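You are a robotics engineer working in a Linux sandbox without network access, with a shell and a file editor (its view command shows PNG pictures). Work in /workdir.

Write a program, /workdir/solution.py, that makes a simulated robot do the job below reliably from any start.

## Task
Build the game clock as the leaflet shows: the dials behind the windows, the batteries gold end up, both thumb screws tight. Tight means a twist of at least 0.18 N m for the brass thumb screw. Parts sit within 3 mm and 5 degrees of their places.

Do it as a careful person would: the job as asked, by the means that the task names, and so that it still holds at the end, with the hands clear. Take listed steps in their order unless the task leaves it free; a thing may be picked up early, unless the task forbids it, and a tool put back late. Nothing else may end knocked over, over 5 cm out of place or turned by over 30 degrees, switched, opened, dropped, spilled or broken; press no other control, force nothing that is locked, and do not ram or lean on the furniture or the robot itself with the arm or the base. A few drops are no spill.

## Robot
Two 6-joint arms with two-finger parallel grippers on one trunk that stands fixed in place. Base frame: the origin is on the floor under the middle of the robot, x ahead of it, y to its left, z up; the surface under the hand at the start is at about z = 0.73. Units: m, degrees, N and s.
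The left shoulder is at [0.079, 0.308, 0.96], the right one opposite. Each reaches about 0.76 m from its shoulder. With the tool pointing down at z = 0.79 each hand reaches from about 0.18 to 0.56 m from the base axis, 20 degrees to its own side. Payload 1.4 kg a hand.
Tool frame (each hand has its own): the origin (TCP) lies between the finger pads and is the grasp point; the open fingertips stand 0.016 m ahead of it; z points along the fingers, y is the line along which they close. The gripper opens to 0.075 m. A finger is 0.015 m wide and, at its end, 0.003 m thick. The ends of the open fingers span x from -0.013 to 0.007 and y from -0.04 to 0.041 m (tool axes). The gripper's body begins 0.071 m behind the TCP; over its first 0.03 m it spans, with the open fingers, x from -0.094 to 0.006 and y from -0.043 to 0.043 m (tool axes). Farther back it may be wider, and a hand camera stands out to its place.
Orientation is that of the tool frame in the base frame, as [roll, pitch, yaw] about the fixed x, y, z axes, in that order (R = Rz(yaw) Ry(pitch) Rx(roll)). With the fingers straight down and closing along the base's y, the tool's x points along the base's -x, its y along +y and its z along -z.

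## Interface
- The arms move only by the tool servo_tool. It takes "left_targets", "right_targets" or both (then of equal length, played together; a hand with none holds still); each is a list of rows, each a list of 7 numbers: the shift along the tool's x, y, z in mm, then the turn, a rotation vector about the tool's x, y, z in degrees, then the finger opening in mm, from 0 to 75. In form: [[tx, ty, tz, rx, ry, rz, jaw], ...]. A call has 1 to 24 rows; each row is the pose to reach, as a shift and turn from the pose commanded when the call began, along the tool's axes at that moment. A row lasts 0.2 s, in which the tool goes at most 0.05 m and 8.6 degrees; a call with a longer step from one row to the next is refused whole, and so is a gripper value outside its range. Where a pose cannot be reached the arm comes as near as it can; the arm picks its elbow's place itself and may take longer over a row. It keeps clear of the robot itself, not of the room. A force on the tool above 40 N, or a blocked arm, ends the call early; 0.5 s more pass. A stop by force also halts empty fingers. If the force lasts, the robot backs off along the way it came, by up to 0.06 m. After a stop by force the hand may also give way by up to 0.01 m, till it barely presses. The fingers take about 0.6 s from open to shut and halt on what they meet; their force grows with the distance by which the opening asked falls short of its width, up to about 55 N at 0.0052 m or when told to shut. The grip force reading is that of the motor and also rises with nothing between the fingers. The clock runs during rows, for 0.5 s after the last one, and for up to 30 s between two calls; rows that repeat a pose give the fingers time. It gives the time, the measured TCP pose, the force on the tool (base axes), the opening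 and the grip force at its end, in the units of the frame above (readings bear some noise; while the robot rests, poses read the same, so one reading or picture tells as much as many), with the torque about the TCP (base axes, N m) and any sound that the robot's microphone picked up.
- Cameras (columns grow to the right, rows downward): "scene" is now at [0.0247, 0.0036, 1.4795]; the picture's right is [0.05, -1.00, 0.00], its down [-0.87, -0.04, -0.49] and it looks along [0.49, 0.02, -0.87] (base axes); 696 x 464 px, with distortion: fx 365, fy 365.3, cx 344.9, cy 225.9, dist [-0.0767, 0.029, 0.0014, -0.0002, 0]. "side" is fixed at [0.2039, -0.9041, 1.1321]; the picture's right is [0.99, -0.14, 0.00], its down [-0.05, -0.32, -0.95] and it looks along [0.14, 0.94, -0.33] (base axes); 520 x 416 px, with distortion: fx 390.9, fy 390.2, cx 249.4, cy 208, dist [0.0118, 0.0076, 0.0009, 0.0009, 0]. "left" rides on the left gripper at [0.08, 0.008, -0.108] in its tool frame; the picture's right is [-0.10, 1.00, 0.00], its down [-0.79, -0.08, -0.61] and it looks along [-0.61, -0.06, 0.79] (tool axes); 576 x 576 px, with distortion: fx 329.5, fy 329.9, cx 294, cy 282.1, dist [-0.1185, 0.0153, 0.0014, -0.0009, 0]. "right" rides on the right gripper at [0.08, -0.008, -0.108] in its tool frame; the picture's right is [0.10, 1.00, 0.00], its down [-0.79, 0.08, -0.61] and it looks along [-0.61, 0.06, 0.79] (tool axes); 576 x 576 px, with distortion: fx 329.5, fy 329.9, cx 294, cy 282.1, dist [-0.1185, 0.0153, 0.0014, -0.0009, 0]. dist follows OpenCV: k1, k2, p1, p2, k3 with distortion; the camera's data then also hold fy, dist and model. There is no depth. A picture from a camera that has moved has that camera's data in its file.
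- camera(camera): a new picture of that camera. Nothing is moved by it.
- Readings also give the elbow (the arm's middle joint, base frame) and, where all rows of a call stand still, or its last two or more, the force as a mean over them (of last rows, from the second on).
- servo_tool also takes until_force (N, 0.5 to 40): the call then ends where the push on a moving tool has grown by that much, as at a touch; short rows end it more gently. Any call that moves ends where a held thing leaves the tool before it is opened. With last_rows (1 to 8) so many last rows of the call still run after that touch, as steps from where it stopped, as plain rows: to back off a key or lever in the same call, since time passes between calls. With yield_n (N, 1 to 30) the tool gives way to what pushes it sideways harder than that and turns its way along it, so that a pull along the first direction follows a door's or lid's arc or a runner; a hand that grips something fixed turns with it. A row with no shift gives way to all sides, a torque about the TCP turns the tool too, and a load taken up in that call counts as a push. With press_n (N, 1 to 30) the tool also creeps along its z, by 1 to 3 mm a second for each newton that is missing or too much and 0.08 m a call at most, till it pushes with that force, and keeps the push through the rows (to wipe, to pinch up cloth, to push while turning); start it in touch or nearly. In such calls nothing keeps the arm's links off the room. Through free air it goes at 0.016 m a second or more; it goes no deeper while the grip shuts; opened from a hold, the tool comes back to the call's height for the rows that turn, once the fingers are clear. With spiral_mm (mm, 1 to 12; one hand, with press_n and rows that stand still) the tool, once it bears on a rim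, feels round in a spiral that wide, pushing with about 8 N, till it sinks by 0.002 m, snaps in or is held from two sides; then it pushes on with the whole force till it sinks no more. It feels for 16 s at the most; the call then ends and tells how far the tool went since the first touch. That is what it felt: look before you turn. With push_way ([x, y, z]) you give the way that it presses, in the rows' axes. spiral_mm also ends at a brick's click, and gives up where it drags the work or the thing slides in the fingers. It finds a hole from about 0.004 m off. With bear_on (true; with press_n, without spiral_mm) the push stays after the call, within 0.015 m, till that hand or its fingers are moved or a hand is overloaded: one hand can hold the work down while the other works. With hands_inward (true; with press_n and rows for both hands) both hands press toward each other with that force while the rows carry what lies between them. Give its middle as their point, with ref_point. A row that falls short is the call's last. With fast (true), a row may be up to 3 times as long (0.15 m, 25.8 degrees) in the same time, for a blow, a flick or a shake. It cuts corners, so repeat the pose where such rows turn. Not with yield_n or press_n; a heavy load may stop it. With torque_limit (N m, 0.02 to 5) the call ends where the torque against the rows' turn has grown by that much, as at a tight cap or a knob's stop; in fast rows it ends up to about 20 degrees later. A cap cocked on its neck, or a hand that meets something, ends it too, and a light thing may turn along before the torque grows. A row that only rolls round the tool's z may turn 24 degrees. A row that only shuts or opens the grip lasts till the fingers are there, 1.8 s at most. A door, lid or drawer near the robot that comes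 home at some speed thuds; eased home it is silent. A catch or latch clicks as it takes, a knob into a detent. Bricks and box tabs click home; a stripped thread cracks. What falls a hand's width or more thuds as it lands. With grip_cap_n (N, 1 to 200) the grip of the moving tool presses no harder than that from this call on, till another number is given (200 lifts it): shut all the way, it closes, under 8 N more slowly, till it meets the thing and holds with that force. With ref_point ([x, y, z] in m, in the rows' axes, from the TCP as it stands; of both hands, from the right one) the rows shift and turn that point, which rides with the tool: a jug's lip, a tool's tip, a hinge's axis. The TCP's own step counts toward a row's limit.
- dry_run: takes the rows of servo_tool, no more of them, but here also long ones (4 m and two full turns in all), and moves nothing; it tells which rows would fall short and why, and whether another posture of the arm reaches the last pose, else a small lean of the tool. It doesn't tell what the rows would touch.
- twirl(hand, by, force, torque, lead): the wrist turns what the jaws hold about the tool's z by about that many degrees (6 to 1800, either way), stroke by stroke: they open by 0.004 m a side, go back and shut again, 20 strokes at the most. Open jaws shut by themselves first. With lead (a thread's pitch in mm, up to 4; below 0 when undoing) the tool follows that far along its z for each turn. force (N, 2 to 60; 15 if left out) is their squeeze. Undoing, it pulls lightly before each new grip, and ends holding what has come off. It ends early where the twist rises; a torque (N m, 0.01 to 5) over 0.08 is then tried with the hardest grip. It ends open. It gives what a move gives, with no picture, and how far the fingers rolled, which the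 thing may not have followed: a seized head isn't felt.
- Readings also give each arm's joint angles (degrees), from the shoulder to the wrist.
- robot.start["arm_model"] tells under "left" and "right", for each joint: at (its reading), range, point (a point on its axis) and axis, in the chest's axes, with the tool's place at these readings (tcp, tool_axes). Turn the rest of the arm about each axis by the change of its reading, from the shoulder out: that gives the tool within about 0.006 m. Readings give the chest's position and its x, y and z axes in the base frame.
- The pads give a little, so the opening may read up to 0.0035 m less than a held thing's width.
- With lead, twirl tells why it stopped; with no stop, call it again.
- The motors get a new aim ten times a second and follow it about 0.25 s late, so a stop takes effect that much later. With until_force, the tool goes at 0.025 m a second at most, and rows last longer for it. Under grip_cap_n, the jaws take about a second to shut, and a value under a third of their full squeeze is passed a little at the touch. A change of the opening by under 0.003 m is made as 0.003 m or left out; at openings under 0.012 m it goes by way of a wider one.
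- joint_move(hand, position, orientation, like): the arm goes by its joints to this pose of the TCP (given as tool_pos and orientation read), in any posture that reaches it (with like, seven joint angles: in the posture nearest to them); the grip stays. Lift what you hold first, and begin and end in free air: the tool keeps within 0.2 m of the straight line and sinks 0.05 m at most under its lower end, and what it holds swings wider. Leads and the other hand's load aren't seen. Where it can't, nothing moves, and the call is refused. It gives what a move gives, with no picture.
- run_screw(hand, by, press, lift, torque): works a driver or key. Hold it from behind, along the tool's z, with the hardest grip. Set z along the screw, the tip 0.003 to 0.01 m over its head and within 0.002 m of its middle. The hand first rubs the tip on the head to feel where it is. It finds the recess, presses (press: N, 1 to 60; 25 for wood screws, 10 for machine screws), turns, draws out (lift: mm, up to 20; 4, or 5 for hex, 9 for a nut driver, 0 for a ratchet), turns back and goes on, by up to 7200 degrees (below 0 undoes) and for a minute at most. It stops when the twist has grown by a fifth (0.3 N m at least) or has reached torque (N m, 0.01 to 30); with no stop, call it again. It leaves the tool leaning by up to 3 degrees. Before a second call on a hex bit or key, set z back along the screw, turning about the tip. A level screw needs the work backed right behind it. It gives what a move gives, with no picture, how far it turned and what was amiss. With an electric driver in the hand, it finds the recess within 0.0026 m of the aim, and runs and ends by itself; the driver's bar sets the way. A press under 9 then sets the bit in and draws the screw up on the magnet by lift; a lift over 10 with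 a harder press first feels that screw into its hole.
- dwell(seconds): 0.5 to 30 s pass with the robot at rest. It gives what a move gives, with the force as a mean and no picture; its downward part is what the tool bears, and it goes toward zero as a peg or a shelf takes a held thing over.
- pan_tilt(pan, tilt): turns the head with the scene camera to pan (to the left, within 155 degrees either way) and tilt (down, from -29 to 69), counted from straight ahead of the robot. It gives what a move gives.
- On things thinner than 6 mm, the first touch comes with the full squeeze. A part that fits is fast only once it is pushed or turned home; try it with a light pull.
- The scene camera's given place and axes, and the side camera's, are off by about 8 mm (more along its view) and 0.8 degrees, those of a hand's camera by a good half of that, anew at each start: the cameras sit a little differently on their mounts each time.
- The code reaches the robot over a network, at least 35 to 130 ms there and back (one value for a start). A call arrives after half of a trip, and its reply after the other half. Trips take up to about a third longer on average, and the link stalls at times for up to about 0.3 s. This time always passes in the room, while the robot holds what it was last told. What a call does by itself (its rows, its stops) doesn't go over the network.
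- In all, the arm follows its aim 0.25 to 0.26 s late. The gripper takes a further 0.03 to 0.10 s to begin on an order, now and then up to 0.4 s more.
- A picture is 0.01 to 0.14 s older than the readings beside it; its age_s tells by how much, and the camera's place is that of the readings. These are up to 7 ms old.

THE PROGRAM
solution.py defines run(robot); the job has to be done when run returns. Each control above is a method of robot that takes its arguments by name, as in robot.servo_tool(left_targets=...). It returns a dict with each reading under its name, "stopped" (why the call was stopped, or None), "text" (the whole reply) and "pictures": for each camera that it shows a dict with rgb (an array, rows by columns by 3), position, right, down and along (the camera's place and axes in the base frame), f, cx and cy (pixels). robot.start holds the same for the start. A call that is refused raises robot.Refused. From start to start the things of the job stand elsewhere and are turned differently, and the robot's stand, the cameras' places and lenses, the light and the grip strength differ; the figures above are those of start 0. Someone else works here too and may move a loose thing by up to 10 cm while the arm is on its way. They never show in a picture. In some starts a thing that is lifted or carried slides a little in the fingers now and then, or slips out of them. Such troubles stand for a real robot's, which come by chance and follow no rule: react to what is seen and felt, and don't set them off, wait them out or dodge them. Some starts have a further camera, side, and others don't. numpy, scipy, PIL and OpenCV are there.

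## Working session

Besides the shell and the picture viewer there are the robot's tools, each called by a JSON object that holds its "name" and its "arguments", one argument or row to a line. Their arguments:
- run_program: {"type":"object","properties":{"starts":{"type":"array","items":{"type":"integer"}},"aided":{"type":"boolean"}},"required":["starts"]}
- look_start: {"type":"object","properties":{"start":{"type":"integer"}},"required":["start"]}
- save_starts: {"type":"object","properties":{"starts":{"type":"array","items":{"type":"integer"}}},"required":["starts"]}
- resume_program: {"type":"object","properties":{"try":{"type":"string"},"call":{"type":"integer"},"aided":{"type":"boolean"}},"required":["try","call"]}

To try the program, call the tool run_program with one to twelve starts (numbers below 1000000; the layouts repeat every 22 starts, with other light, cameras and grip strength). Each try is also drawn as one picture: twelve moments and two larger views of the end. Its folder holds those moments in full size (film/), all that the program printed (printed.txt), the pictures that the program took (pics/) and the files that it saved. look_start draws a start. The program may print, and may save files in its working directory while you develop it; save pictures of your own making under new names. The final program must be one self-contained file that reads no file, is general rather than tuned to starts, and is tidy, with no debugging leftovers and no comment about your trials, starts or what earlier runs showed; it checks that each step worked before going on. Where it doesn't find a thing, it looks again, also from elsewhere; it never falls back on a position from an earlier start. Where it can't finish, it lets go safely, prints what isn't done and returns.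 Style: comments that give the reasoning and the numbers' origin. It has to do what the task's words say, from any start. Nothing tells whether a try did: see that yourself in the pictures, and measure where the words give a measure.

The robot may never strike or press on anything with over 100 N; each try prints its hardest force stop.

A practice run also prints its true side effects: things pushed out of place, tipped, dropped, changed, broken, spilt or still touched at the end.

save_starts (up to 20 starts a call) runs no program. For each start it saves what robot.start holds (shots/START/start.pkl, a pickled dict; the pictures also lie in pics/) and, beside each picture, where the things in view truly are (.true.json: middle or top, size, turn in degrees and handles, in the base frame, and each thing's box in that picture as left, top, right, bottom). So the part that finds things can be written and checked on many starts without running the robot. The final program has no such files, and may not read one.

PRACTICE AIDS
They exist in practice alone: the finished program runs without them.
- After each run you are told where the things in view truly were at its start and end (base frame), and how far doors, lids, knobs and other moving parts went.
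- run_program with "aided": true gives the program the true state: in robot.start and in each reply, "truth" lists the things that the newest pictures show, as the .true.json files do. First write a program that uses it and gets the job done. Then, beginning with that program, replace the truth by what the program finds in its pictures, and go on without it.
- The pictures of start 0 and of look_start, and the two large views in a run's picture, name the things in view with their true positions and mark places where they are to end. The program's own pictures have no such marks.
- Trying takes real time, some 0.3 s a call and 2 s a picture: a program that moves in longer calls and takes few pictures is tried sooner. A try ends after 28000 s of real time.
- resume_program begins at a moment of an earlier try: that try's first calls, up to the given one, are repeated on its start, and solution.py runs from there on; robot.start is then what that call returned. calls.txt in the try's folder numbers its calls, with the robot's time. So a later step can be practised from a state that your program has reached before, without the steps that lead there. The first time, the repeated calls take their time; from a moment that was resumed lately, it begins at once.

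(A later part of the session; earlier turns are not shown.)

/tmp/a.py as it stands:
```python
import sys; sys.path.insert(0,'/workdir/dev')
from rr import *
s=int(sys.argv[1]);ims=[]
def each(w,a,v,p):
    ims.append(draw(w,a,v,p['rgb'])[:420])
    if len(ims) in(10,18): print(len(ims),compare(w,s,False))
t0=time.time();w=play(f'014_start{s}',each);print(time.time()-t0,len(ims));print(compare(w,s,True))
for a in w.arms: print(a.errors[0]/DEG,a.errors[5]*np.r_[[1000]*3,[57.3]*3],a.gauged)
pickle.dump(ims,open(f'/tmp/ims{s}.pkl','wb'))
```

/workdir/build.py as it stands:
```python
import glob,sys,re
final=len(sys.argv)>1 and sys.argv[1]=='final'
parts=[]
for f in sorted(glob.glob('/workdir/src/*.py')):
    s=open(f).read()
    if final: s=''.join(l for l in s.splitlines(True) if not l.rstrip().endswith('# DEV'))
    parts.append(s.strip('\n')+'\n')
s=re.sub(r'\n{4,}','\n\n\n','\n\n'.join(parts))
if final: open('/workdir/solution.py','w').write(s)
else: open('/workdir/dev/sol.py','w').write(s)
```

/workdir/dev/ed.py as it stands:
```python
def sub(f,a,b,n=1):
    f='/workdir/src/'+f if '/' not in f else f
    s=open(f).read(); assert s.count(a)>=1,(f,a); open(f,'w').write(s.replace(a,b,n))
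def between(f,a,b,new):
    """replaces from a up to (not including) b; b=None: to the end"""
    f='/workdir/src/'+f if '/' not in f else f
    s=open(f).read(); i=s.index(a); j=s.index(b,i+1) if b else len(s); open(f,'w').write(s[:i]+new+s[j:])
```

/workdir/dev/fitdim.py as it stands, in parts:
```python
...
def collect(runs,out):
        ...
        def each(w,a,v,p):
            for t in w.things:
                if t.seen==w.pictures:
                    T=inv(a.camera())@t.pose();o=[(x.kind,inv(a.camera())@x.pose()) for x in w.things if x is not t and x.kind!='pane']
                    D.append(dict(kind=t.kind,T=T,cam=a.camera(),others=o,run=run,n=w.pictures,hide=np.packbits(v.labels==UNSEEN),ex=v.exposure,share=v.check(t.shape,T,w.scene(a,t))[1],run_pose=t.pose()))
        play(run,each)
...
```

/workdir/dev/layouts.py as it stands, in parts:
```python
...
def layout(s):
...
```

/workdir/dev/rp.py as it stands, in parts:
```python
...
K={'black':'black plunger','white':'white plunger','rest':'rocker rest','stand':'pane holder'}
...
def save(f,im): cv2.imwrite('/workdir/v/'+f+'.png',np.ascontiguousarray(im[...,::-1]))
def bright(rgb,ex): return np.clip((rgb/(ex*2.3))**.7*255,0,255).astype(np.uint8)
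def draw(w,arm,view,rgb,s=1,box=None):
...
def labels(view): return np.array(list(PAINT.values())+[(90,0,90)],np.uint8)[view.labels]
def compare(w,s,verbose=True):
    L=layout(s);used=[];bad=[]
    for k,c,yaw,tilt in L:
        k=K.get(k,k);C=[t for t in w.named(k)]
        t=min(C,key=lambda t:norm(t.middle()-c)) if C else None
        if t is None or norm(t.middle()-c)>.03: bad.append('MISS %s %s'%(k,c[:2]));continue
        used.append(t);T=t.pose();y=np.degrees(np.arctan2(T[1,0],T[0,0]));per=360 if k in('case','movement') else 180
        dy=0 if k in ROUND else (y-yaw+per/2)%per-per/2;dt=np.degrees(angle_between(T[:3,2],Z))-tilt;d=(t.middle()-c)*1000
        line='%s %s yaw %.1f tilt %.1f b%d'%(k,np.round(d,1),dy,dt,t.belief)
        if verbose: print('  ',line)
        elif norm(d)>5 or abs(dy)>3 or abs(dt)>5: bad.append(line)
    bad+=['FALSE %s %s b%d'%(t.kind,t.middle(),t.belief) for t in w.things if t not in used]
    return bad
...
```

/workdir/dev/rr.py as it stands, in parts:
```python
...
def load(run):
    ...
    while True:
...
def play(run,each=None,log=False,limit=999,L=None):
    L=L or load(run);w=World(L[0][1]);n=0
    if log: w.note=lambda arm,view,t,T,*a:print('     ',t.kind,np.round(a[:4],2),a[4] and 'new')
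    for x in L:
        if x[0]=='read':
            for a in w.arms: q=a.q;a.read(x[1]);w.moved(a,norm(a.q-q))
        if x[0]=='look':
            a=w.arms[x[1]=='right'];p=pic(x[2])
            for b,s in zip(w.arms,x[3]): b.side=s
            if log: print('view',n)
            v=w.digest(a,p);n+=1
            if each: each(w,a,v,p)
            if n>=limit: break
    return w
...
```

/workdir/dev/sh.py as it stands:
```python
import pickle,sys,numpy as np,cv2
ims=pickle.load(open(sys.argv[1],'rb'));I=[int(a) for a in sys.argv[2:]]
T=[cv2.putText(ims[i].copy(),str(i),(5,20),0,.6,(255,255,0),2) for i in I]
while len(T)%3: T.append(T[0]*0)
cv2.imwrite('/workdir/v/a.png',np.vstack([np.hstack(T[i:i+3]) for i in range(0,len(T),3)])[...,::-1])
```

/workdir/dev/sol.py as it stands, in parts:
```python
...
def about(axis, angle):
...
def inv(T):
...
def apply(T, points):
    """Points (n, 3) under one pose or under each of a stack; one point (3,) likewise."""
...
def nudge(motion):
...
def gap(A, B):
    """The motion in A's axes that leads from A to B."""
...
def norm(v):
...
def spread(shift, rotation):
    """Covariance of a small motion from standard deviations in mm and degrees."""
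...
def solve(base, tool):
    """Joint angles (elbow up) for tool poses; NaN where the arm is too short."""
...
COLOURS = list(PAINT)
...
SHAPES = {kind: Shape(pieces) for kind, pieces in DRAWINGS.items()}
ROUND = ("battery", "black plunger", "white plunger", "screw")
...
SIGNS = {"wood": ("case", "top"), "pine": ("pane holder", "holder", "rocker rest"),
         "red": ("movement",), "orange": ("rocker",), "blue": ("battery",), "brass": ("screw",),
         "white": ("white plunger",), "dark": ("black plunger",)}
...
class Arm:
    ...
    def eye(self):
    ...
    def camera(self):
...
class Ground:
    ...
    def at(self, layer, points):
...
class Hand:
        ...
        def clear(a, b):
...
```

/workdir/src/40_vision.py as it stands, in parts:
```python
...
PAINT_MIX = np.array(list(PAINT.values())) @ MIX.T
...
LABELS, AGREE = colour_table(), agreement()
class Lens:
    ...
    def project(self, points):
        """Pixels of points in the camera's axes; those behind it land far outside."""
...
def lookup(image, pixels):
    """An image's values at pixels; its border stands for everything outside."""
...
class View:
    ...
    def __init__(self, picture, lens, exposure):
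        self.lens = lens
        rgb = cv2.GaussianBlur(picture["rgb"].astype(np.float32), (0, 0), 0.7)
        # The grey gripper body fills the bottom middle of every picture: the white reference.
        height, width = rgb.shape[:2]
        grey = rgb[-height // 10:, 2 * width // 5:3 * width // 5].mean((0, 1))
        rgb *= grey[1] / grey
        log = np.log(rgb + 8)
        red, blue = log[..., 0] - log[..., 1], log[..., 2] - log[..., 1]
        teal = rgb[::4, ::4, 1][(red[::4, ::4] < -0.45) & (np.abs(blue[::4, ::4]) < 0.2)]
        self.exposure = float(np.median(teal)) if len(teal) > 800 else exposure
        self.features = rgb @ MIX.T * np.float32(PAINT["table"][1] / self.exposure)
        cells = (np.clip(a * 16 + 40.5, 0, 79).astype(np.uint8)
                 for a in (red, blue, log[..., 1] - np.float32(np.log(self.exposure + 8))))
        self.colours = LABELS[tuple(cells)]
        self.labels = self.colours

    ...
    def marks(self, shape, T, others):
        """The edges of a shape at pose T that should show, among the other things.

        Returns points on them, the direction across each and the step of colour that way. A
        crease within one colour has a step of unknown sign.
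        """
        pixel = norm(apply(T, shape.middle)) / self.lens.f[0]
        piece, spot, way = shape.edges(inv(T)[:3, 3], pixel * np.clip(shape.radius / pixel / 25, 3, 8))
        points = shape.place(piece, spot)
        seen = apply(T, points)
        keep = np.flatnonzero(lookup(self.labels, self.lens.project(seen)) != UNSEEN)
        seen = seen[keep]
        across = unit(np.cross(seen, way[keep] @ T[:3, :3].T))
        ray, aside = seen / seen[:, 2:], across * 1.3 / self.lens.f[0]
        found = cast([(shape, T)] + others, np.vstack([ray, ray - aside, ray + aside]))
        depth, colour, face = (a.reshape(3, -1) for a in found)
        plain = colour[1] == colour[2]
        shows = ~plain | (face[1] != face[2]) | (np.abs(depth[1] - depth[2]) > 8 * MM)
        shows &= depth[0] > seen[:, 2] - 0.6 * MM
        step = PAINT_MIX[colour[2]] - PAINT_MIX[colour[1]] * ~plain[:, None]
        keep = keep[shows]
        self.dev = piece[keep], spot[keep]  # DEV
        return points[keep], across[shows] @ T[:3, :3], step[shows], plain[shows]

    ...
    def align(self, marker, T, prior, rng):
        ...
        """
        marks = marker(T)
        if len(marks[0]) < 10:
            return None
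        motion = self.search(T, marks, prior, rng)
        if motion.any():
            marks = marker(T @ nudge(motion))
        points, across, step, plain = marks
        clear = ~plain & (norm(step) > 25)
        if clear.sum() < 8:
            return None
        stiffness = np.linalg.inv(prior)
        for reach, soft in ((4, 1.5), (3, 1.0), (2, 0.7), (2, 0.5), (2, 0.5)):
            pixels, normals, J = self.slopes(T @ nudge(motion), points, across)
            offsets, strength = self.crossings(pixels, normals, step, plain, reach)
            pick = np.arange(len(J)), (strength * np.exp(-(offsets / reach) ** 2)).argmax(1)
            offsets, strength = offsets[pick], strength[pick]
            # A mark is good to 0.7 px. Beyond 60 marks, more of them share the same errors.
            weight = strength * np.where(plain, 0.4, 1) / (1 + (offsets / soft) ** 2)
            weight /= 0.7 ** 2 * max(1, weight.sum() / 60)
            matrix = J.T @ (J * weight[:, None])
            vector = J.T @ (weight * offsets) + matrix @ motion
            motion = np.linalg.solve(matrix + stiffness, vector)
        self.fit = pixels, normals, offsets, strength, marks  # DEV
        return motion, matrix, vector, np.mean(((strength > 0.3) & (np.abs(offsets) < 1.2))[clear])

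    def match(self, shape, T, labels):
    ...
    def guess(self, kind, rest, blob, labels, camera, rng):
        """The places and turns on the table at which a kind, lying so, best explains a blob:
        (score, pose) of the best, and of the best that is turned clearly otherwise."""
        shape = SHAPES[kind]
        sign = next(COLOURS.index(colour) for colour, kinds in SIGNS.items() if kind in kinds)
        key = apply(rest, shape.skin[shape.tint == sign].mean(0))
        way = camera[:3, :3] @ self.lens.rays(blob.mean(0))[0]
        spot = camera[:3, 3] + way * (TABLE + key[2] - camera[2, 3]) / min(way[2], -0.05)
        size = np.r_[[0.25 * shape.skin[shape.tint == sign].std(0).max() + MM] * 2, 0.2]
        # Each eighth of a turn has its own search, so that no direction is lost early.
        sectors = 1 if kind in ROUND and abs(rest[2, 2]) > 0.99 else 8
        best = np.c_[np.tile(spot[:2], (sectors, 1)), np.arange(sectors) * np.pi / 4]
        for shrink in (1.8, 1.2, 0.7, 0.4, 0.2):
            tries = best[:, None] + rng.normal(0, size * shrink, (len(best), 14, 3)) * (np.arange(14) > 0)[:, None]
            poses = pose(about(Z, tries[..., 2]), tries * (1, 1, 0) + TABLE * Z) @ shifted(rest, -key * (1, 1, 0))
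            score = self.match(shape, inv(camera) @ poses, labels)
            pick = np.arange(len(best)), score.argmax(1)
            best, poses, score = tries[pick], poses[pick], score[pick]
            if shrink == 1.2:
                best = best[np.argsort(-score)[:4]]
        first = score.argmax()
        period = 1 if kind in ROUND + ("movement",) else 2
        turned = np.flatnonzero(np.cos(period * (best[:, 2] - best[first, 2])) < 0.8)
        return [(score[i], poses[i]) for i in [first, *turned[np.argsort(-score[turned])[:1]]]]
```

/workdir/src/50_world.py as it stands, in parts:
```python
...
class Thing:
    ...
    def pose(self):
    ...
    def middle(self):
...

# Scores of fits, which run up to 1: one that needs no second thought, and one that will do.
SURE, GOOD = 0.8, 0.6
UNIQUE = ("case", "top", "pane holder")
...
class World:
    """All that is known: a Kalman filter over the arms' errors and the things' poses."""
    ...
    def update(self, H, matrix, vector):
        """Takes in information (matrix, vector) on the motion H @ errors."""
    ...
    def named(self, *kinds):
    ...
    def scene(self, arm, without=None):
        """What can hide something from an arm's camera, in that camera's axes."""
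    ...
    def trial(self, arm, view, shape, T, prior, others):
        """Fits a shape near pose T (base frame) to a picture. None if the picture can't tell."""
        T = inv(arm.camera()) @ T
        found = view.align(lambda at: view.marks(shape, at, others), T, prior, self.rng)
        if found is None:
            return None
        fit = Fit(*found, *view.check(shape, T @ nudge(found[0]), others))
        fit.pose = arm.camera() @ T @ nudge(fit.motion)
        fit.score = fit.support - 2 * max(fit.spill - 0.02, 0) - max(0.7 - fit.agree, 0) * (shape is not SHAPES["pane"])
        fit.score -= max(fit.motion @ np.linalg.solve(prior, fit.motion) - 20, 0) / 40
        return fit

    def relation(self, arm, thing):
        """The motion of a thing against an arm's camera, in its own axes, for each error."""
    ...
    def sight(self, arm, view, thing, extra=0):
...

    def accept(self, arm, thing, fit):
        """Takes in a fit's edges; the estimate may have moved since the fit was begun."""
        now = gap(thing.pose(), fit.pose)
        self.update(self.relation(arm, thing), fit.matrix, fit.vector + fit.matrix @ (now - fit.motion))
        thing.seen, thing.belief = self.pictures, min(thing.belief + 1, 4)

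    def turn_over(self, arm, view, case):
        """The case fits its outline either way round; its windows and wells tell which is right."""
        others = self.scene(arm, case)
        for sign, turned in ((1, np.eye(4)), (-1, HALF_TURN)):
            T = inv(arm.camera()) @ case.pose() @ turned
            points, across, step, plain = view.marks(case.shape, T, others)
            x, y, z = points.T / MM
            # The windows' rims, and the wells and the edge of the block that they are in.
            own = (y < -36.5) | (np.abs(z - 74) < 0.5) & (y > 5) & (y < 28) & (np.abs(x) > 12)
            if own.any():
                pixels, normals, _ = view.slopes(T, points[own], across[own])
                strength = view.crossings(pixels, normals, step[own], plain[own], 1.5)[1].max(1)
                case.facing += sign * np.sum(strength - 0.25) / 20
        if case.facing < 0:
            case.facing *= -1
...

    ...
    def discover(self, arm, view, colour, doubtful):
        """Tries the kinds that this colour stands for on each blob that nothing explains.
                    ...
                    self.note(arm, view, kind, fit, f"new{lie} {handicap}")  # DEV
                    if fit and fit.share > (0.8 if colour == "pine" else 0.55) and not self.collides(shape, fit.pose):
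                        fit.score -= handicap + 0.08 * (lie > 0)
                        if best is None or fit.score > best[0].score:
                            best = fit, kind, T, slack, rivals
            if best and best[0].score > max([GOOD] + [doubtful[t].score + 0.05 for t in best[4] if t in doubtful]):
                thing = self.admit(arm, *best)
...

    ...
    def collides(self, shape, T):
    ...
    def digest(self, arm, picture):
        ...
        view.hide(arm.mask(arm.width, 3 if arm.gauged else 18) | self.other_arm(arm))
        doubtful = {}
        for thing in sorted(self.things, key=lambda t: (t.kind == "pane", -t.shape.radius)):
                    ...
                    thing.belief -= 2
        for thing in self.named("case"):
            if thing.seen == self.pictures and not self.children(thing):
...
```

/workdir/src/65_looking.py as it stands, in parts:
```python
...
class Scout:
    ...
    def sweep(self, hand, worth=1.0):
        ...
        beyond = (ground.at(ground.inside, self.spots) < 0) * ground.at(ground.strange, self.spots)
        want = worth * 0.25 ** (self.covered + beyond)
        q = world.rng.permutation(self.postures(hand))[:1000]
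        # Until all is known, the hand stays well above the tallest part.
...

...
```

```bash
cd /workdir/dev; python - <<'E'
from ed import *
sub('./rr.py',"w.note=lambda arm,view,t,T,*a:print('     ',t.kind,np.round(a[:4],2),a[4] and 'new')","w.note=lambda arm,view,k,f,tag:f and print('     %s %s sc %.2f sup %.2f ag %.2f sp %.2f sh %.2f'%(k,tag,f.score,f.support,f.agree,f.spill,f.share))")
sub('./fitdim.py','w.scene(a,t))[1]','w.scene(a,t))[2]')
E
cat > /tmp/g.py <<'E'
import sys; sys.path.insert(0,'/workdir/dev')
from rr import *
ims=[]
def each(w,a,v,p):
    ims.append(draw(w,a,v,p['rgb'])[:420]);print(a.name,a.errors[0]/DEG,a.errors[5]*np.r_[[1000]*3,[57.3]*3])
w=play(sys.argv[1],each,True,int(sys.argv[2]))
pickle.dump(ims,open(f'/tmp/ims.pkl','wb'))
E
python /tmp/g.py 014_start7 4; python sh.py /tmp/ims.pkl 0 1 2 3
```

```text
view 0
     case new0 0 sc 0.45 sup 0.47 ag 0.79 sp 0.03 sh 0.34
     top new0 0 sc 0.22 sup 0.38 ag 0.54 sp 0.00 sh 0.69
     case new0 0 sc 0.70 sup 0.70 ag 0.76 sp 0.01 sh 0.31
     top new0 0 sc 0.64 sup 0.64 ag 0.81 sp 0.00 sh 0.71
     holder new0 0 sc 0.97 sup 0.97 ag 0.96 sp 0.00 sh 1.00
     pane holder new0 0 sc 0.27 sup 0.37 ag 0.59 sp 0.00 sh 1.00
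     rocker rest new0 0 sc 0.98 sup 0.98 ag 0.99 sp 0.01 sh 0.85
     holder new0 0 sc 0.80 sup 0.89 ag 0.61 sp 0.00 sh 0.68
     rocker rest new0 0 sc -0.33 sup 0.36 ag 0.91 sp 0.36 sh 1.00
     holder new0 0 sc -0.32 sup 0.25 ag 0.36 sp 0.13 sh 0.70
     pane holder new0 0 sc 0.84 sup 0.95 ag 0.58 sp 0.00 sh 0.59
     movement new0 0 sc 0.96 sup 0.96 ag 0.70 sp 0.00 sh 0.93
     battery new0 0 sc 0.92 sup 0.98 ag 0.64 sp 0.00 sh 1.00
     screw new0 0 sc 0.98 sup 0.98 ag 0.86 sp 0.01 sh 1.00
     screw new0 0 sc 0.40 sup 0.59 ag 0.51 sp 0.00 sh 1.00
     screw new0 0 sc 0.93 sup 0.93 ag 0.76 sp 0.00 sh 1.00
     screw new0 0 sc 1.00 sup 1.00 ag 0.79 sp 0.00 sh 1.00
     screw new1 0 sc 0.74 sup 0.74 ag 0.70 sp 0.00 sh 1.00
     screw new1 0 sc 0.49 sup 0.53 ag 0.67 sp 0.00 sh 1.00
     black plunger new0 0 sc 0.49 sup 0.49 ag 0.97 sp 0.01 sh 1.00
     black plunger new1 0 sc 0.34 sup 0.40 ag 1.00 sp 0.05 sh 1.00
     black plunger new1 0 sc 0.11 sup 0.32 ag 0.99 sp 0.12 sh 1.00
left [-0.04  0.49  0.33  0.82 -1.07  0.37] [-0.65 -0.44  1.85  0.13 -0.   -0.02]
view 1
     top old sc 0.89 sup 0.89 ag 0.90 sp 0.00 sh 0.41
     rocker rest old sc 0.65 sup 0.77 ag 0.58 sp 0.00 sh 1.00
     movement old sc 0.76 sup 0.76 ag 0.79 sp 0.01 sh 1.00
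     battery old sc 0.68 sup 0.77 ag 0.60 sp 0.00 sh 1.00
     screw old sc 0.96 sup 0.96 ag 0.89 sp 0.00 sh 1.00
     screw old sc 0.03 sup 0.47 ag 0.26 sp 0.02 sh 1.00
     case new0 0 sc 1.00 sup 1.00 ag 0.92 sp 0.01 sh 0.29
     case new0 0 sc 0.50 sup 0.50 ag 0.94 sp 0.01 sh 0.25
     holder new0 0 sc 0.90 sup 0.90 ag 0.95 sp 0.00 sh 1.00
     pane holder new0 0 sc 0.28 sup 0.40 ag 0.58 sp 0.00 sh 1.00
     rocker rest new0 0 sc 0.63 sup 0.76 ag 0.57 sp 0.01 sh 1.00
     movement new0 0 sc 0.99 sup 0.99 ag 0.77 sp 0.00 sh 1.00
     movement new0 0 sc 0.76 sup 0.76 ag 0.80 sp 0.01 sh 1.00
     movement new0 0 sc 0.15 sup 0.51 ag 0.44 sp 0.07 sh 0.94
     rocker new0 0 sc 0.90 sup 0.90 ag 0.81 sp 0.00 sh 0.84
     rocker new0 0.12 sc 0.98 sup 0.98 ag 0.89 sp 0.00 sh 0.76
     rocker new1 0 sc 0.75 sup 0.75 ag 0.84 sp 0.00 sh 0.94
     rocker new1 0.12 sc 0.83 sup 0.83 ag 0.89 sp 0.00 sh 0.82
     battery new0 0 sc 0.62 sup 0.74 ag 0.59 sp 0.00 sh 1.00
     screw new0 0 sc 0.56 sup 0.59 ag 0.67 sp 0.01 sh 1.00
     screw new1 0 sc 0.25 sup 0.46 ag 0.60 sp 0.07 sh 1.00
     screw new0 0 sc -0.04 sup 0.39 ag 0.26 sp 0.01 sh 1.00
     white plunger new0 0 sc -1.03 sup 0.20 ag 0.62 sp 0.59 sh 1.00
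     white plunger new1 0 sc -0.92 sup 0.15 ag 0.61 sp 0.51 sh 1.00
     white plunger new2 0 sc -0.94 sup 0.28 ag 0.60 sp 0.58 sh 0.91
     white plunger new0 0 sc 0.92 sup 0.92 ag 0.97 sp 0.00 sh 1.00
     white plunger new1 0 sc 0.65 sup 0.65 ag 0.97 sp 0.01 sh 1.00
     white plunger new1 0 sc 0.58 sup 0.58 ag 0.95 sp 0.01 sh 1.00
     white plunger new2 0 sc 0.48 sup 0.48 ag 0.99 sp 0.02 sh 1.00
     white plunger new0 0 sc 0.17 sup 0.55 ag 0.95 sp 0.21 sh 0.40
     white plunger new0 0.12 sc 0.14 sup 0.46 ag 0.98 sp 0.18 sh 0.44
     white plunger new1 0 sc 0.35 sup 0.78 ag 0.93 sp 0.23 sh 0.36
     white plunger new1 0 sc 0.15 sup 0.53 ag 0.98 sp 0.21 sh 0.36
right [ 2.63 -2.97 -0.77  3.51  0.58 -2.46] [-11.15 -42.85  -8.76  -0.06   0.29   0.44]
view 2
     holder old sc 0.49 sup 0.53 ag 0.73 sp 0.04 sh 1.00
     rocker old sc -0.83 sup 0.26 ag -0.10 sp 0.17 sh 0.82
     rocker rest old sc -0.34 sup 0.43 ag 0.22 sp 0.16 sh 0.93
     movement old sc -1.24 sup 0.09 ag -0.27 sp 0.20 sh 1.00
     screw old sc -2.12 sup 0.18 ag -1.31 sp 0.16 sh 1.00
     case new0 0 sc 0.43 sup 0.50 ag 0.63 sp 0.00 sh 0.78
     holder new0 0 sc 0.68 sup 0.92 ag 0.95 sp 0.00 sh 1.00
     rocker rest new0 0 sc 0.82 sup 0.82 ag 0.73 sp 0.00 sh 1.00
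     holder new0 0 sc 0.84 sup 0.84 ag 0.87 sp 0.00 sh 0.82
     pane holder new0 0 sc 0.80 sup 0.80 ag 0.71 sp 0.00 sh 0.79
     battery new0 0 sc 0.66 sup 0.81 ag 0.54 sp 0.01 sh 1.00
     screw new0 0 sc 0.41 sup 0.62 ag 0.49 sp 0.00 sh 1.00
     screw new1 0 sc 0.31 sup 0.45 ag 0.65 sp 0.07 sh 1.00
     screw new0 0 sc 0.14 sup 0.42 ag 0.42 sp 0.01 sh 1.00
     white plunger new0 0 sc -0.55 sup 0.16 ag 0.88 sp 0.38 sh 1.00
     white plunger new0 0 sc -0.92 sup 0.32 ag 1.00 sp 0.64 sh 1.00
     white plunger new1 0 sc -0.30 sup 0.46 ag 0.89 sp 0.40 sh 1.00
     white plunger new1 0 sc -1.00 sup 0.27 ag 1.00 sp 0.65 sh 1.00
     black plunger new0 0 sc 0.36 sup 0.36 ag 0.93 sp 0.02 sh 1.00
     black plunger new1 0 sc 0.22 sup 0.40 ag 0.99 sp 0.11 sh 1.00
     black plunger new0 0 sc -1.05 sup 0.06 ag 0.97 sp 0.58 sh 1.00
     black plunger new1 0 sc -0.52 sup 0.27 ag 0.19 sp 0.16 sh 1.00
left [-2.31 -1.68  0.43  1.49  4.32 -1.44] [ 10.56 -38.63  -6.52   0.32   0.19  -0.46]
view 3
     top old sc -1.42 sup 0.08 ag -0.43 sp 0.21 sh 1.00
     holder old sc -1.27 sup 0.13 ag -0.27 sp 0.24 sh 1.00
     holder old sc -1.22 sup 0.43 ag 0.32 sp 0.66 sh 0.29
     rocker rest old sc -0.09 sup 0.29 ag 0.94 sp 0.21 sh 0.45
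     movement old sc -0.77 sup 0.17 ag -0.17 sp 0.05 sh 1.00
     battery old sc -2.26 sup 0.00 ag -1.39 sp 0.10 sh 1.00
     white plunger old sc -1.45 sup 0.10 ag -0.41 sp 0.24 sh 1.00
     screw old sc -0.55 sup 0.27 ag -0.12 sp 0.00 sh 1.00
     case new0 0 sc 0.48 sup 0.49 ag 0.72 sp 0.03 sh 0.94
     top new0 0 sc 0.35 sup 0.43 ag 0.72 sp 0.06 sh 1.00
     holder new0 0 sc 0.94 sup 0.94 ag 0.87 sp 0.00 sh 1.00
     pane holder new0 0 sc 0.30 sup 0.36 ag 0.64 sp 0.00 sh 1.00
     rocker rest new0 0 sc 0.39 sup 0.51 ag 0.79 sp 0.08 sh 0.92
     holder new0 0 sc 0.68 sup 0.71 ag 0.87 sp 0.04 sh 0.55
     holder new0 0 sc 0.31 sup 0.53 ag 0.71 sp 0.13 sh 0.46
     pane holder new0 0 sc 0.68 sup 0.78 ag 0.98 sp 0.07 sh 0.45
     movement new0 0 sc 0.94 sup 0.96 ag 0.76 sp 0.03 sh 0.39
     rocker new0 0 sc 0.92 sup 0.92 ag 0.90 sp 0.00 sh 1.00
     rocker new1 0 sc 0.80 sup 0.80 ag 0.93 sp 0.00 sh 1.00
     battery new0 0 sc 0.62 sup 0.77 ag 0.55 sp 0.00 sh 1.00
     screw new0 0 sc 0.98 sup 0.98 ag 0.85 sp 0.00 sh 1.00
     screw new0 0 sc 0.85 sup 0.85 ag 0.80 sp 0.00 sh 0.98
     screw new1 0 sc 0.45 sup 0.56 ag 0.59 sp 0.00 sh 1.00
     screw new1 0 sc 0.54 sup 0.60 ag 0.64 sp 0.01 sh 1.00
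     white plunger new0 0 sc 0.84 sup 0.85 ag 0.89 sp 0.02 sh 0.72
     white plunger new1 0 sc 0.85 sup 0.85 ag 0.98 sp 0.02 sh 0.96
     white plunger new1 0 sc 0.57 sup 0.59 ag 0.91 sp 0.03 sh 0.95
     white plunger new1 0.12 sc 0.52 sup 0.65 ag 0.87 sp 0.08 sh 0.98
left [-2.43 -2.14  0.55  1.8   4.02 -1.36] [  9.59 -37.01  -3.07   0.36   0.39  -0.28]
```

View /workdir/v/a.png

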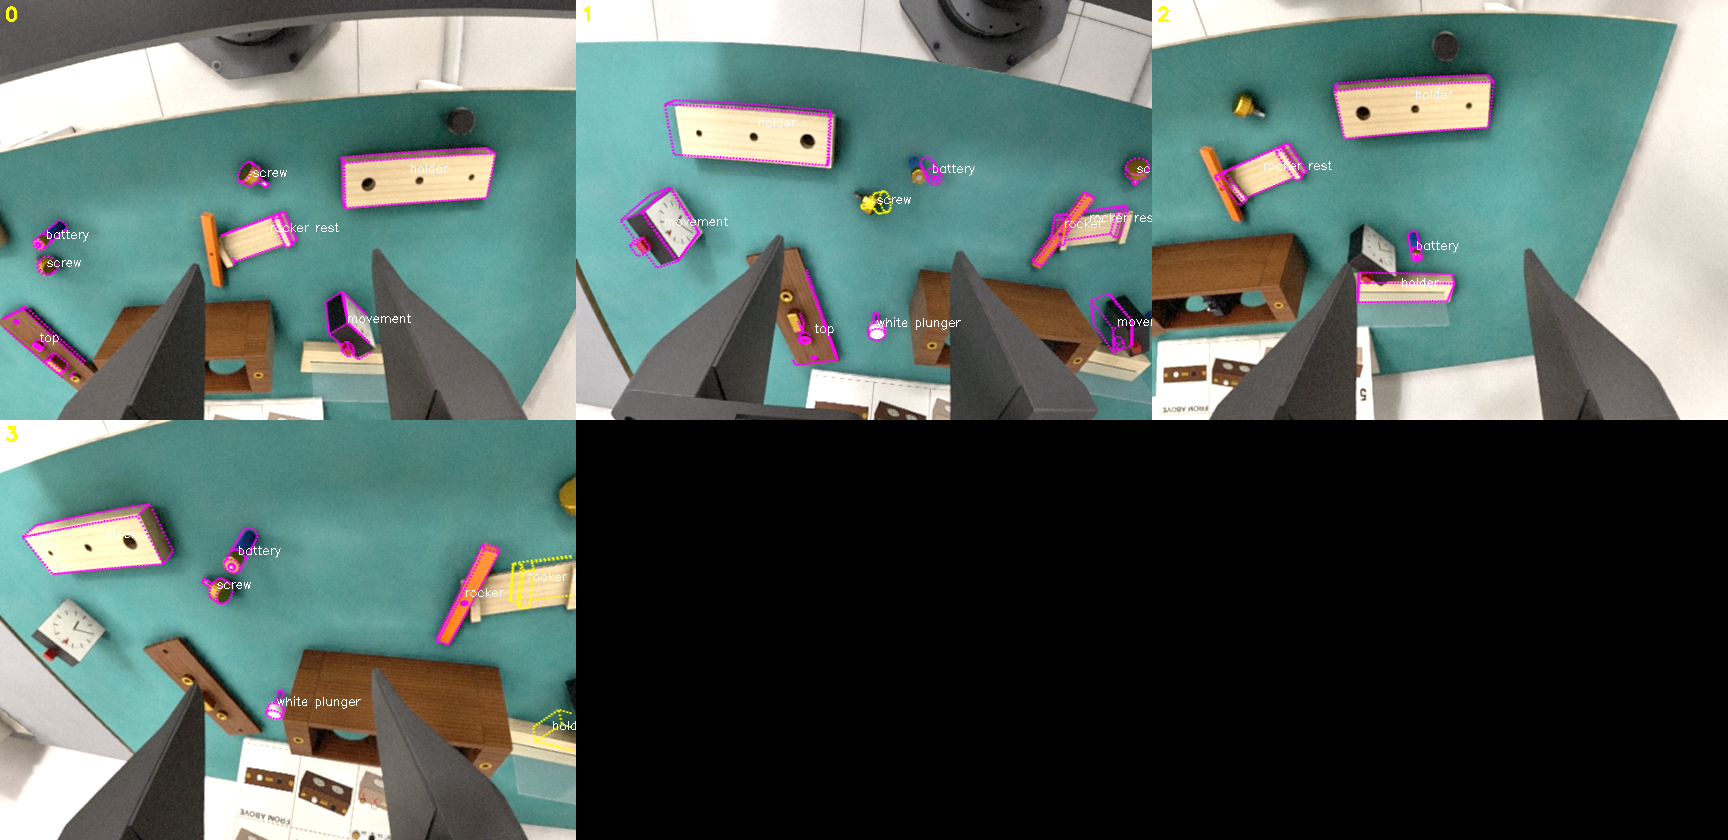

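```bash
cd /workdir/dev; python - <<'E'
from ed import *
sub('40_vision.py','''        return motion, matrix, vector, np.mean(((strength > 0.3) & (np.abs(offsets) < 1.2))[clear])
''','''        # A long thing that has slid along itself misses only its ends, so the direction in
        # which the fewest edges are found counts as much as all the others.
        found = (strength > 0.3) & (np.abs(offsets) < 1.2) & clear
        A, B = (normals[m].T @ normals[m] + 1.5 * np.eye(2) for m in (clear, found))
        return motion, matrix, vector, (found.sum() / clear.sum() + np.linalg.eigvals(np.linalg.solve(A, B)).real.min()) / 2
''')
between('50_world.py','    def accept(','    def turn_over','''    def accept(self, arm, thing, fit):
        """Takes in a fit's edges, unless they contradict what has been learnt since it began."""
        H, now = self.relation(arm, thing), gap(thing.pose(), fit.pose)
        vector = fit.vector + fit.matrix @ (now - fit.motion)
        prior = H @ self.P @ H.T + spread(0.05, 0.02)
        motion = np.linalg.solve(fit.matrix + np.linalg.inv(prior), vector)
        if motion @ np.linalg.solve(prior, motion) + (motion - now) @ fit.matrix @ (motion - now) > 40:
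            return False
        self.update(H, fit.matrix, vector)
        thing.seen, thing.belief = self.pictures, min(thing.belief + 1, 4)
        return True

''')
between('50_world.py','        doubtful = {}','        for thing in self.named("case")','''        # What shows whole and plainly fixes the camera first; the rest is then sought closely.
        doubtful = {}
        for share in (0.75, 0.15):
            for thing in sorted(self.things, key=lambda t: (t.kind == "pane", -t.shape.radius)):
                if thing.seen < self.pictures and (share > 0.5 or thing in doubtful):
                    fit = self.sight(arm, view, thing)
                    thing.hidden = fit is None or fit.share < 0.5
                    if fit and not (fit.share > share and fit.score > SURE and self.accept(arm, thing, fit)):
                        doubtful[thing] = fit
        for colour in SIGNS:
            self.discover(arm, view, colour, doubtful)
        for thing, fit in doubtful.items():
            if thing in self.things and thing.seen < self.pictures:
                if fit.share > 0.4 and fit.score > GOOD:
                    self.accept(arm, thing, fit)
                elif fit.share > 0.6 and fit.agree < 0.2 and thing.kind != "pane":
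                    thing.belief -= 2
''')
sub('50_world.py','max([GOOD] + [doubtful','max([FRESH] + [doubtful')
sub('50_world.py','''# Scores of fits, which run up to 1: one that needs no second thought, and one that will do.
SURE, GOOD = 0.8, 0.6''','''# Scores of fits run up to 1: one that needs no second thought, one that will do for a new
# thing, and one that will do for a thing where it was expected.
SURE, FRESH, GOOD = 0.8, 0.72, 0.62''')
sub('50_world.py',"- max(0.7 - fit.agree, 0)","- max(0.55 - fit.agree, 0)")
E
cd ..; python build.py; cd dev; cat > /tmp/h.py <<'E'
import sys; sys.path.insert(0,'/workdir/dev')
from rr import *
# crops of hypotheses of one kind:  run kind [limit]
ims=[];L=load(sys.argv[1]);cur={}
od=World.digest
def dg(w,a,p): cur['p']=p;return od(w,a,p)
World.digest=dg
def note(w,arm,v,k,f,tag):
    if f and k==sys.argv[2] and f.share>.5 and f.score<float(sys.argv[4]) and (tag in('old','new0 0')):
        T=inv(arm.camera())@f.pose;S=SHAPES[k];uv=v.lens.project(apply(T,S.body));c=(uv.min(0)+uv.max(0))/2;r=(uv.max(0)-uv.min(0)).max()*.7;N=240;q=N/(2*r);M=np.array([[q,0,N/2-q*c[0]],[0,q,N/2-q*c[1]]])
        im=cv2.warpAffine(bright(cur['p']['rgb'],v.exposure),M,(N,N),flags=cv2.INTER_CUBIC);px,nr,off,st,m=v.fit
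        for u,o,s,pl in zip(px@M[:,:2].T+M[:,2],off,st,m[3]|(norm(m[2])<=25)): cv2.circle(im,tuple((u*16).astype(int)),18,(0,0,255) if pl else (0,255,0) if s>.3 and abs(o)<1.2 else (255,0,0),-1,cv2.LINE_AA,4)
        cv2.putText(im,'%d %s %.2f s%.2f a%.2f'%(w.pictures-1,tag[:3],f.score,f.support,f.agree),(2,14),0,.45,(255,255,0));ims.append(im)
World.note=note
play(sys.argv[1],limit=int(sys.argv[3]),L=L);ims=ims[:21]
while len(ims)%7: ims.append(ims[0]*0)
save('a',np.vstack([np.hstack(ims[i:i+7]) for i in range(0,len(ims),7)]))
E
cp /tmp/h.py hyp.py; python - <<'E'
from ed import *
sub('./rp.py',"""def compare(w,s,verbose=True):
    L=layout(s);used=[];bad=[]""","""def compare(w,s,verbose=True,L=None):
    L=L or layout(s);used=[];bad=[]
    prs=[(t.middle(),c) for k,c,_,_ in L for t in w.named(K.get(k,k)) if norm(t.middle()-c)<.03]
    G=np.eye(4)
    if len(prs)>2:
        A,B=np.array(prs).transpose(1,0,2)
        for _ in range(3):
            a,b=A-A.mean(0),B-B.mean(0);R=about(Z,np.arctan2(np.cross(a,b)[:,2].sum(),(a*b)[:,:2].sum()));G=pose(R,(B.mean(0)-R@A.mean(0))*(1,1,0))
            e=norm(apply(G,A)-B);m=e<max(2.5*np.median(e),.002);A,B=A[m],B[m]""")
sub('./rp.py',"used.append(t);T=t.pose();","used.append(t);T=G@t.pose();")
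sub('./rp.py',"d=(t.middle()-c)*1000","d=(apply(G,t.middle())-c)*1000")
sub('./rp.py',"elif norm(d)>5 or abs(dy)>3 or abs(dt)>5","elif norm(d)>3 or abs(dy)>2 or abs(dt)>4")
sub('./rp.py',"bad.append('MISS %s %s'%(k,c[:2]))","bad.append('MISS %s'%k)")
E
sed -i 's/print(compare(w,s,True))/print(compare(w,s,False))/' /tmp/a.py; python /tmp/a.py 4 & python /tmp/a.py 7 > /tmp/o7; wait; cat /tmp/o7; python hyp.py 014_start7 'black plunger' 20 .9
```

```text
10 ['MISS battery', 'black plunger [-2.  -2.7 -0. ] yaw 0.0 tilt 0.1 b1']
18 []
19.520036458969116 39
['pane [16.5 -2.7 -0. ] yaw -9.8 tilt -0.2 b4', 'pane holder [16.2 -2.7  0.2] yaw -10.1 tilt 0.0 b4']
[-1.64 -0.34 -0.32 -1.01  0.6  -1.98] [ 0.4  -2.98 -6.85  0.3   0.35 -0.09] [0.0, 0.0]
[-1.7   0.89  0.04  2.25  1.72 -0.94] [ 3.71 -2.25 -2.22 -0.04  0.06  0.05] [0.0, 0.0]
10 ['MISS black plunger', 'MISS case', 'MISS pane', 'MISS pane holder']
18 ['MISS black plunger', 'MISS case']
18.55597710609436 36
['MISS black plunger', 'MISS movement', 'rocker rest [ 1.5 -3.2  0. ] yaw 1.0 tilt 0.0 b4', 'FALSE movement [0.46 0.14 0.77] b4']
[ 0.3  -0.4   0.48  1.41 -1.08 -0.47] [ 3.56 -5.71  4.9   0.13  0.17 -0.23] [0.0, 0.0]
[ 0.71  0.24 -0.15  1.9  -1.71 -0.42] [-0.55 -0.66  3.48  0.07  0.25 -0.09] [0.0, 0.0]
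```

View /workdir/v/a.png

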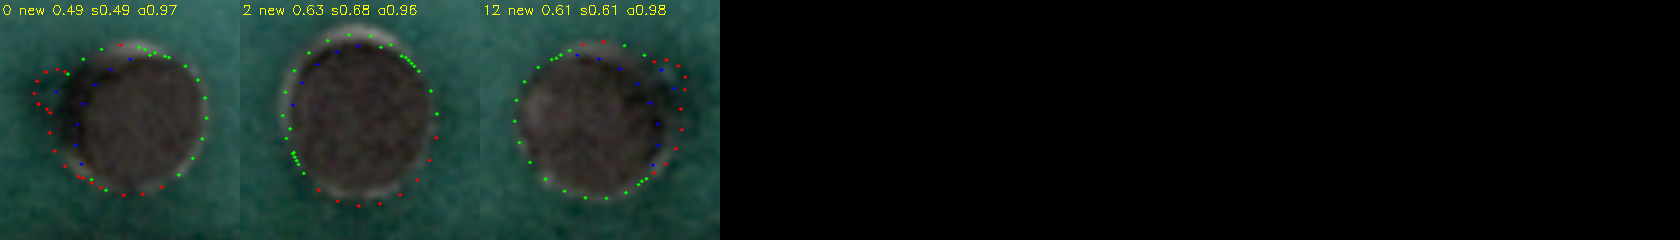

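```bash
cd /workdir/dev; python - <<'E'
from ed import *
sub('40_vision.py','''        step = PAINT_MIX[colour[2]] - PAINT_MIX[colour[1]] * ~plain[:, None]
''','''        step = PAINT_MIX[colour[2]] - PAINT_MIX[colour[1]] * ~plain[:, None]
        plain |= (colour[1:] == COLOURS.index("steel")).any(0)
''')
sub('40_vision.py','''        crease within one colour has a step of unknown sign.''','''        crease within one colour has a step of unknown sign, and so has mirroring steel.''')
sub('./hyp.py',"f.share>.5","f.share>.3")
E
cd ..; python build.py; cd dev; python hyp.py 014_start7 'case' 20 1.1
```

```text
(no output)
```

View /workdir/v/a.png

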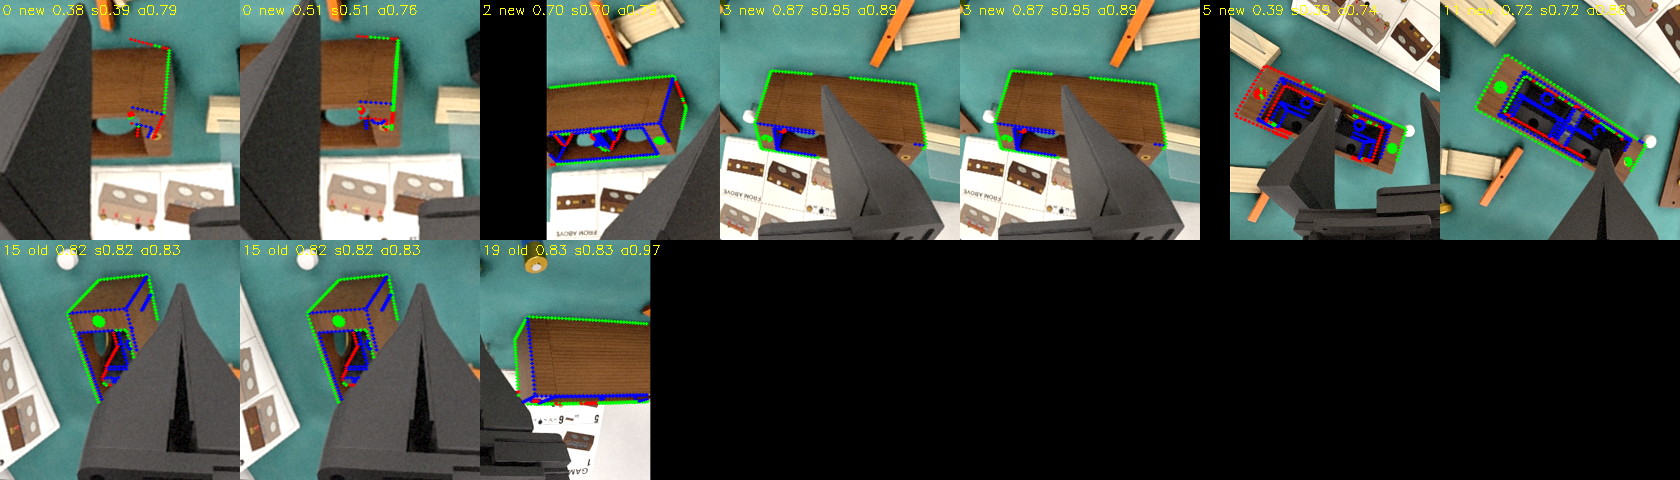

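```bash
cd /workdir/dev; python - <<'E'
from ed import *
sub('40_vision.py','''        clear = ~plain & (norm(step) > 25)
        if clear.sum() < 8:
''','''        # An edge has to show if its colours differ well, unless it lies in deep shade.
        lit = lookup(self.light, self.lens.project(apply(T @ nudge(motion), points))) > 17
        clear = ~plain & (norm(step) > 25) & lit
        if clear.sum() < 8:
''')
sub('40_vision.py','''        self.colours = LABELS[tuple(cells)]
''','''        self.light = cv2.dilate(self.features[..., 2], np.ones((5, 5)))
        self.colours = LABELS[tuple(cells)]
''')
sub('50_world.py','''if fit and fit.share > (0.8 if colour == "pine" else 0.55) and not self.collides(shape, fit.pose):
                        fit.score -= handicap + 0.08 * (lie > 0)''','''if fit and fit.share > (0.75 if colour == "pine" else 0.4) and not self.collides(shape, fit.pose):
                        fit.score -= handicap + 0.08 * (lie > 0) + 0.3 * max(0.9 - fit.share, 0)''')
sub('40_vision.py','''        period = 1 if kind in ROUND + ("movement",) else 2
''','''        period = 1 if kind in ROUND + ("movement", "case") else 2
''')
sub('65_looking.py','''        want = worth * 0.25 ** (self.covered + beyond)
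''','''        # Where no table shows and no part is known, there is something to be made out.
        riddle = (ground.at(ground.apart, self.spots) < 0.01) & (ground.at(ground.inside, self.spots) > 0.02) & \\
            (ground.at(ground.reach, self.spots) < 0.72)
        want = worth * (0.25 ** (self.covered + beyond) + 2 * riddle * 0.6 ** self.covered)
''')
E
cd ..; python build.py; cd dev; python /tmp/a.py 4 & python /tmp/a.py 7 > /tmp/o7; wait; cat /tmp/o7;  python hyp.py 014_start7 'pane holder' 20 1.1; cp ../v/a.png ../v/b.png; python hyp.py 014_start4 'pane' 30 1.1; python - <<'E'
import cv2,numpy as np
cv2.imwrite('/workdir/v/a.png',np.vstack([cv2.imread('/workdir/v/b.png')[:480],cv2.imread('/workdir/v/a.png')[:480]]))
E
```

```text
10 ['MISS battery']
18 []
18.833521127700806 39
['pane [16.6 -2.7  0. ] yaw -9.8 tilt -0.3 b4', 'pane holder [16.4 -2.7  0.3] yaw -10.1 tilt 0.0 b4']
[-1.71 -0.12 -0.46 -1.01  0.66 -2.11] [ 0.36 -2.86 -7.31  0.33  0.37 -0.24] [0.0, 0.0]
[-1.7   0.78  0.17  2.17  1.74 -0.96] [ 3.6  -2.17 -2.25 -0.02  0.1   0.07] [0.0, 0.0]
10 ['MISS case']
18 ['black plunger [ 2.9  1.4 -0. ] yaw 0.0 tilt 0.0 b2', 'rocker [ 1.1 -0.8  1.7] yaw -0.5 tilt -12.1 b4']
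18.323131799697876 36
['MISS movement', 'rocker [ 0.3 -0.  -0.5] yaw -0.3 tilt -10.8 b4', 'screw [ 8.5 -1.1  2.7] yaw 0.0 tilt 23.3 b4', 'FALSE movement [0.46 0.14 0.77] b4']
[-0.35  0.4   0.01  1.34 -1.09 -0.18] [ 3.76 -5.88  3.76  0.04  0.11 -0.05] [0.0, 0.0]
[ 0.17  0.3  -0.12  1.92 -1.66 -0.55] [-0.66 -0.62  3.19  0.07  0.31 -0.16] [0.0, 0.0]
```

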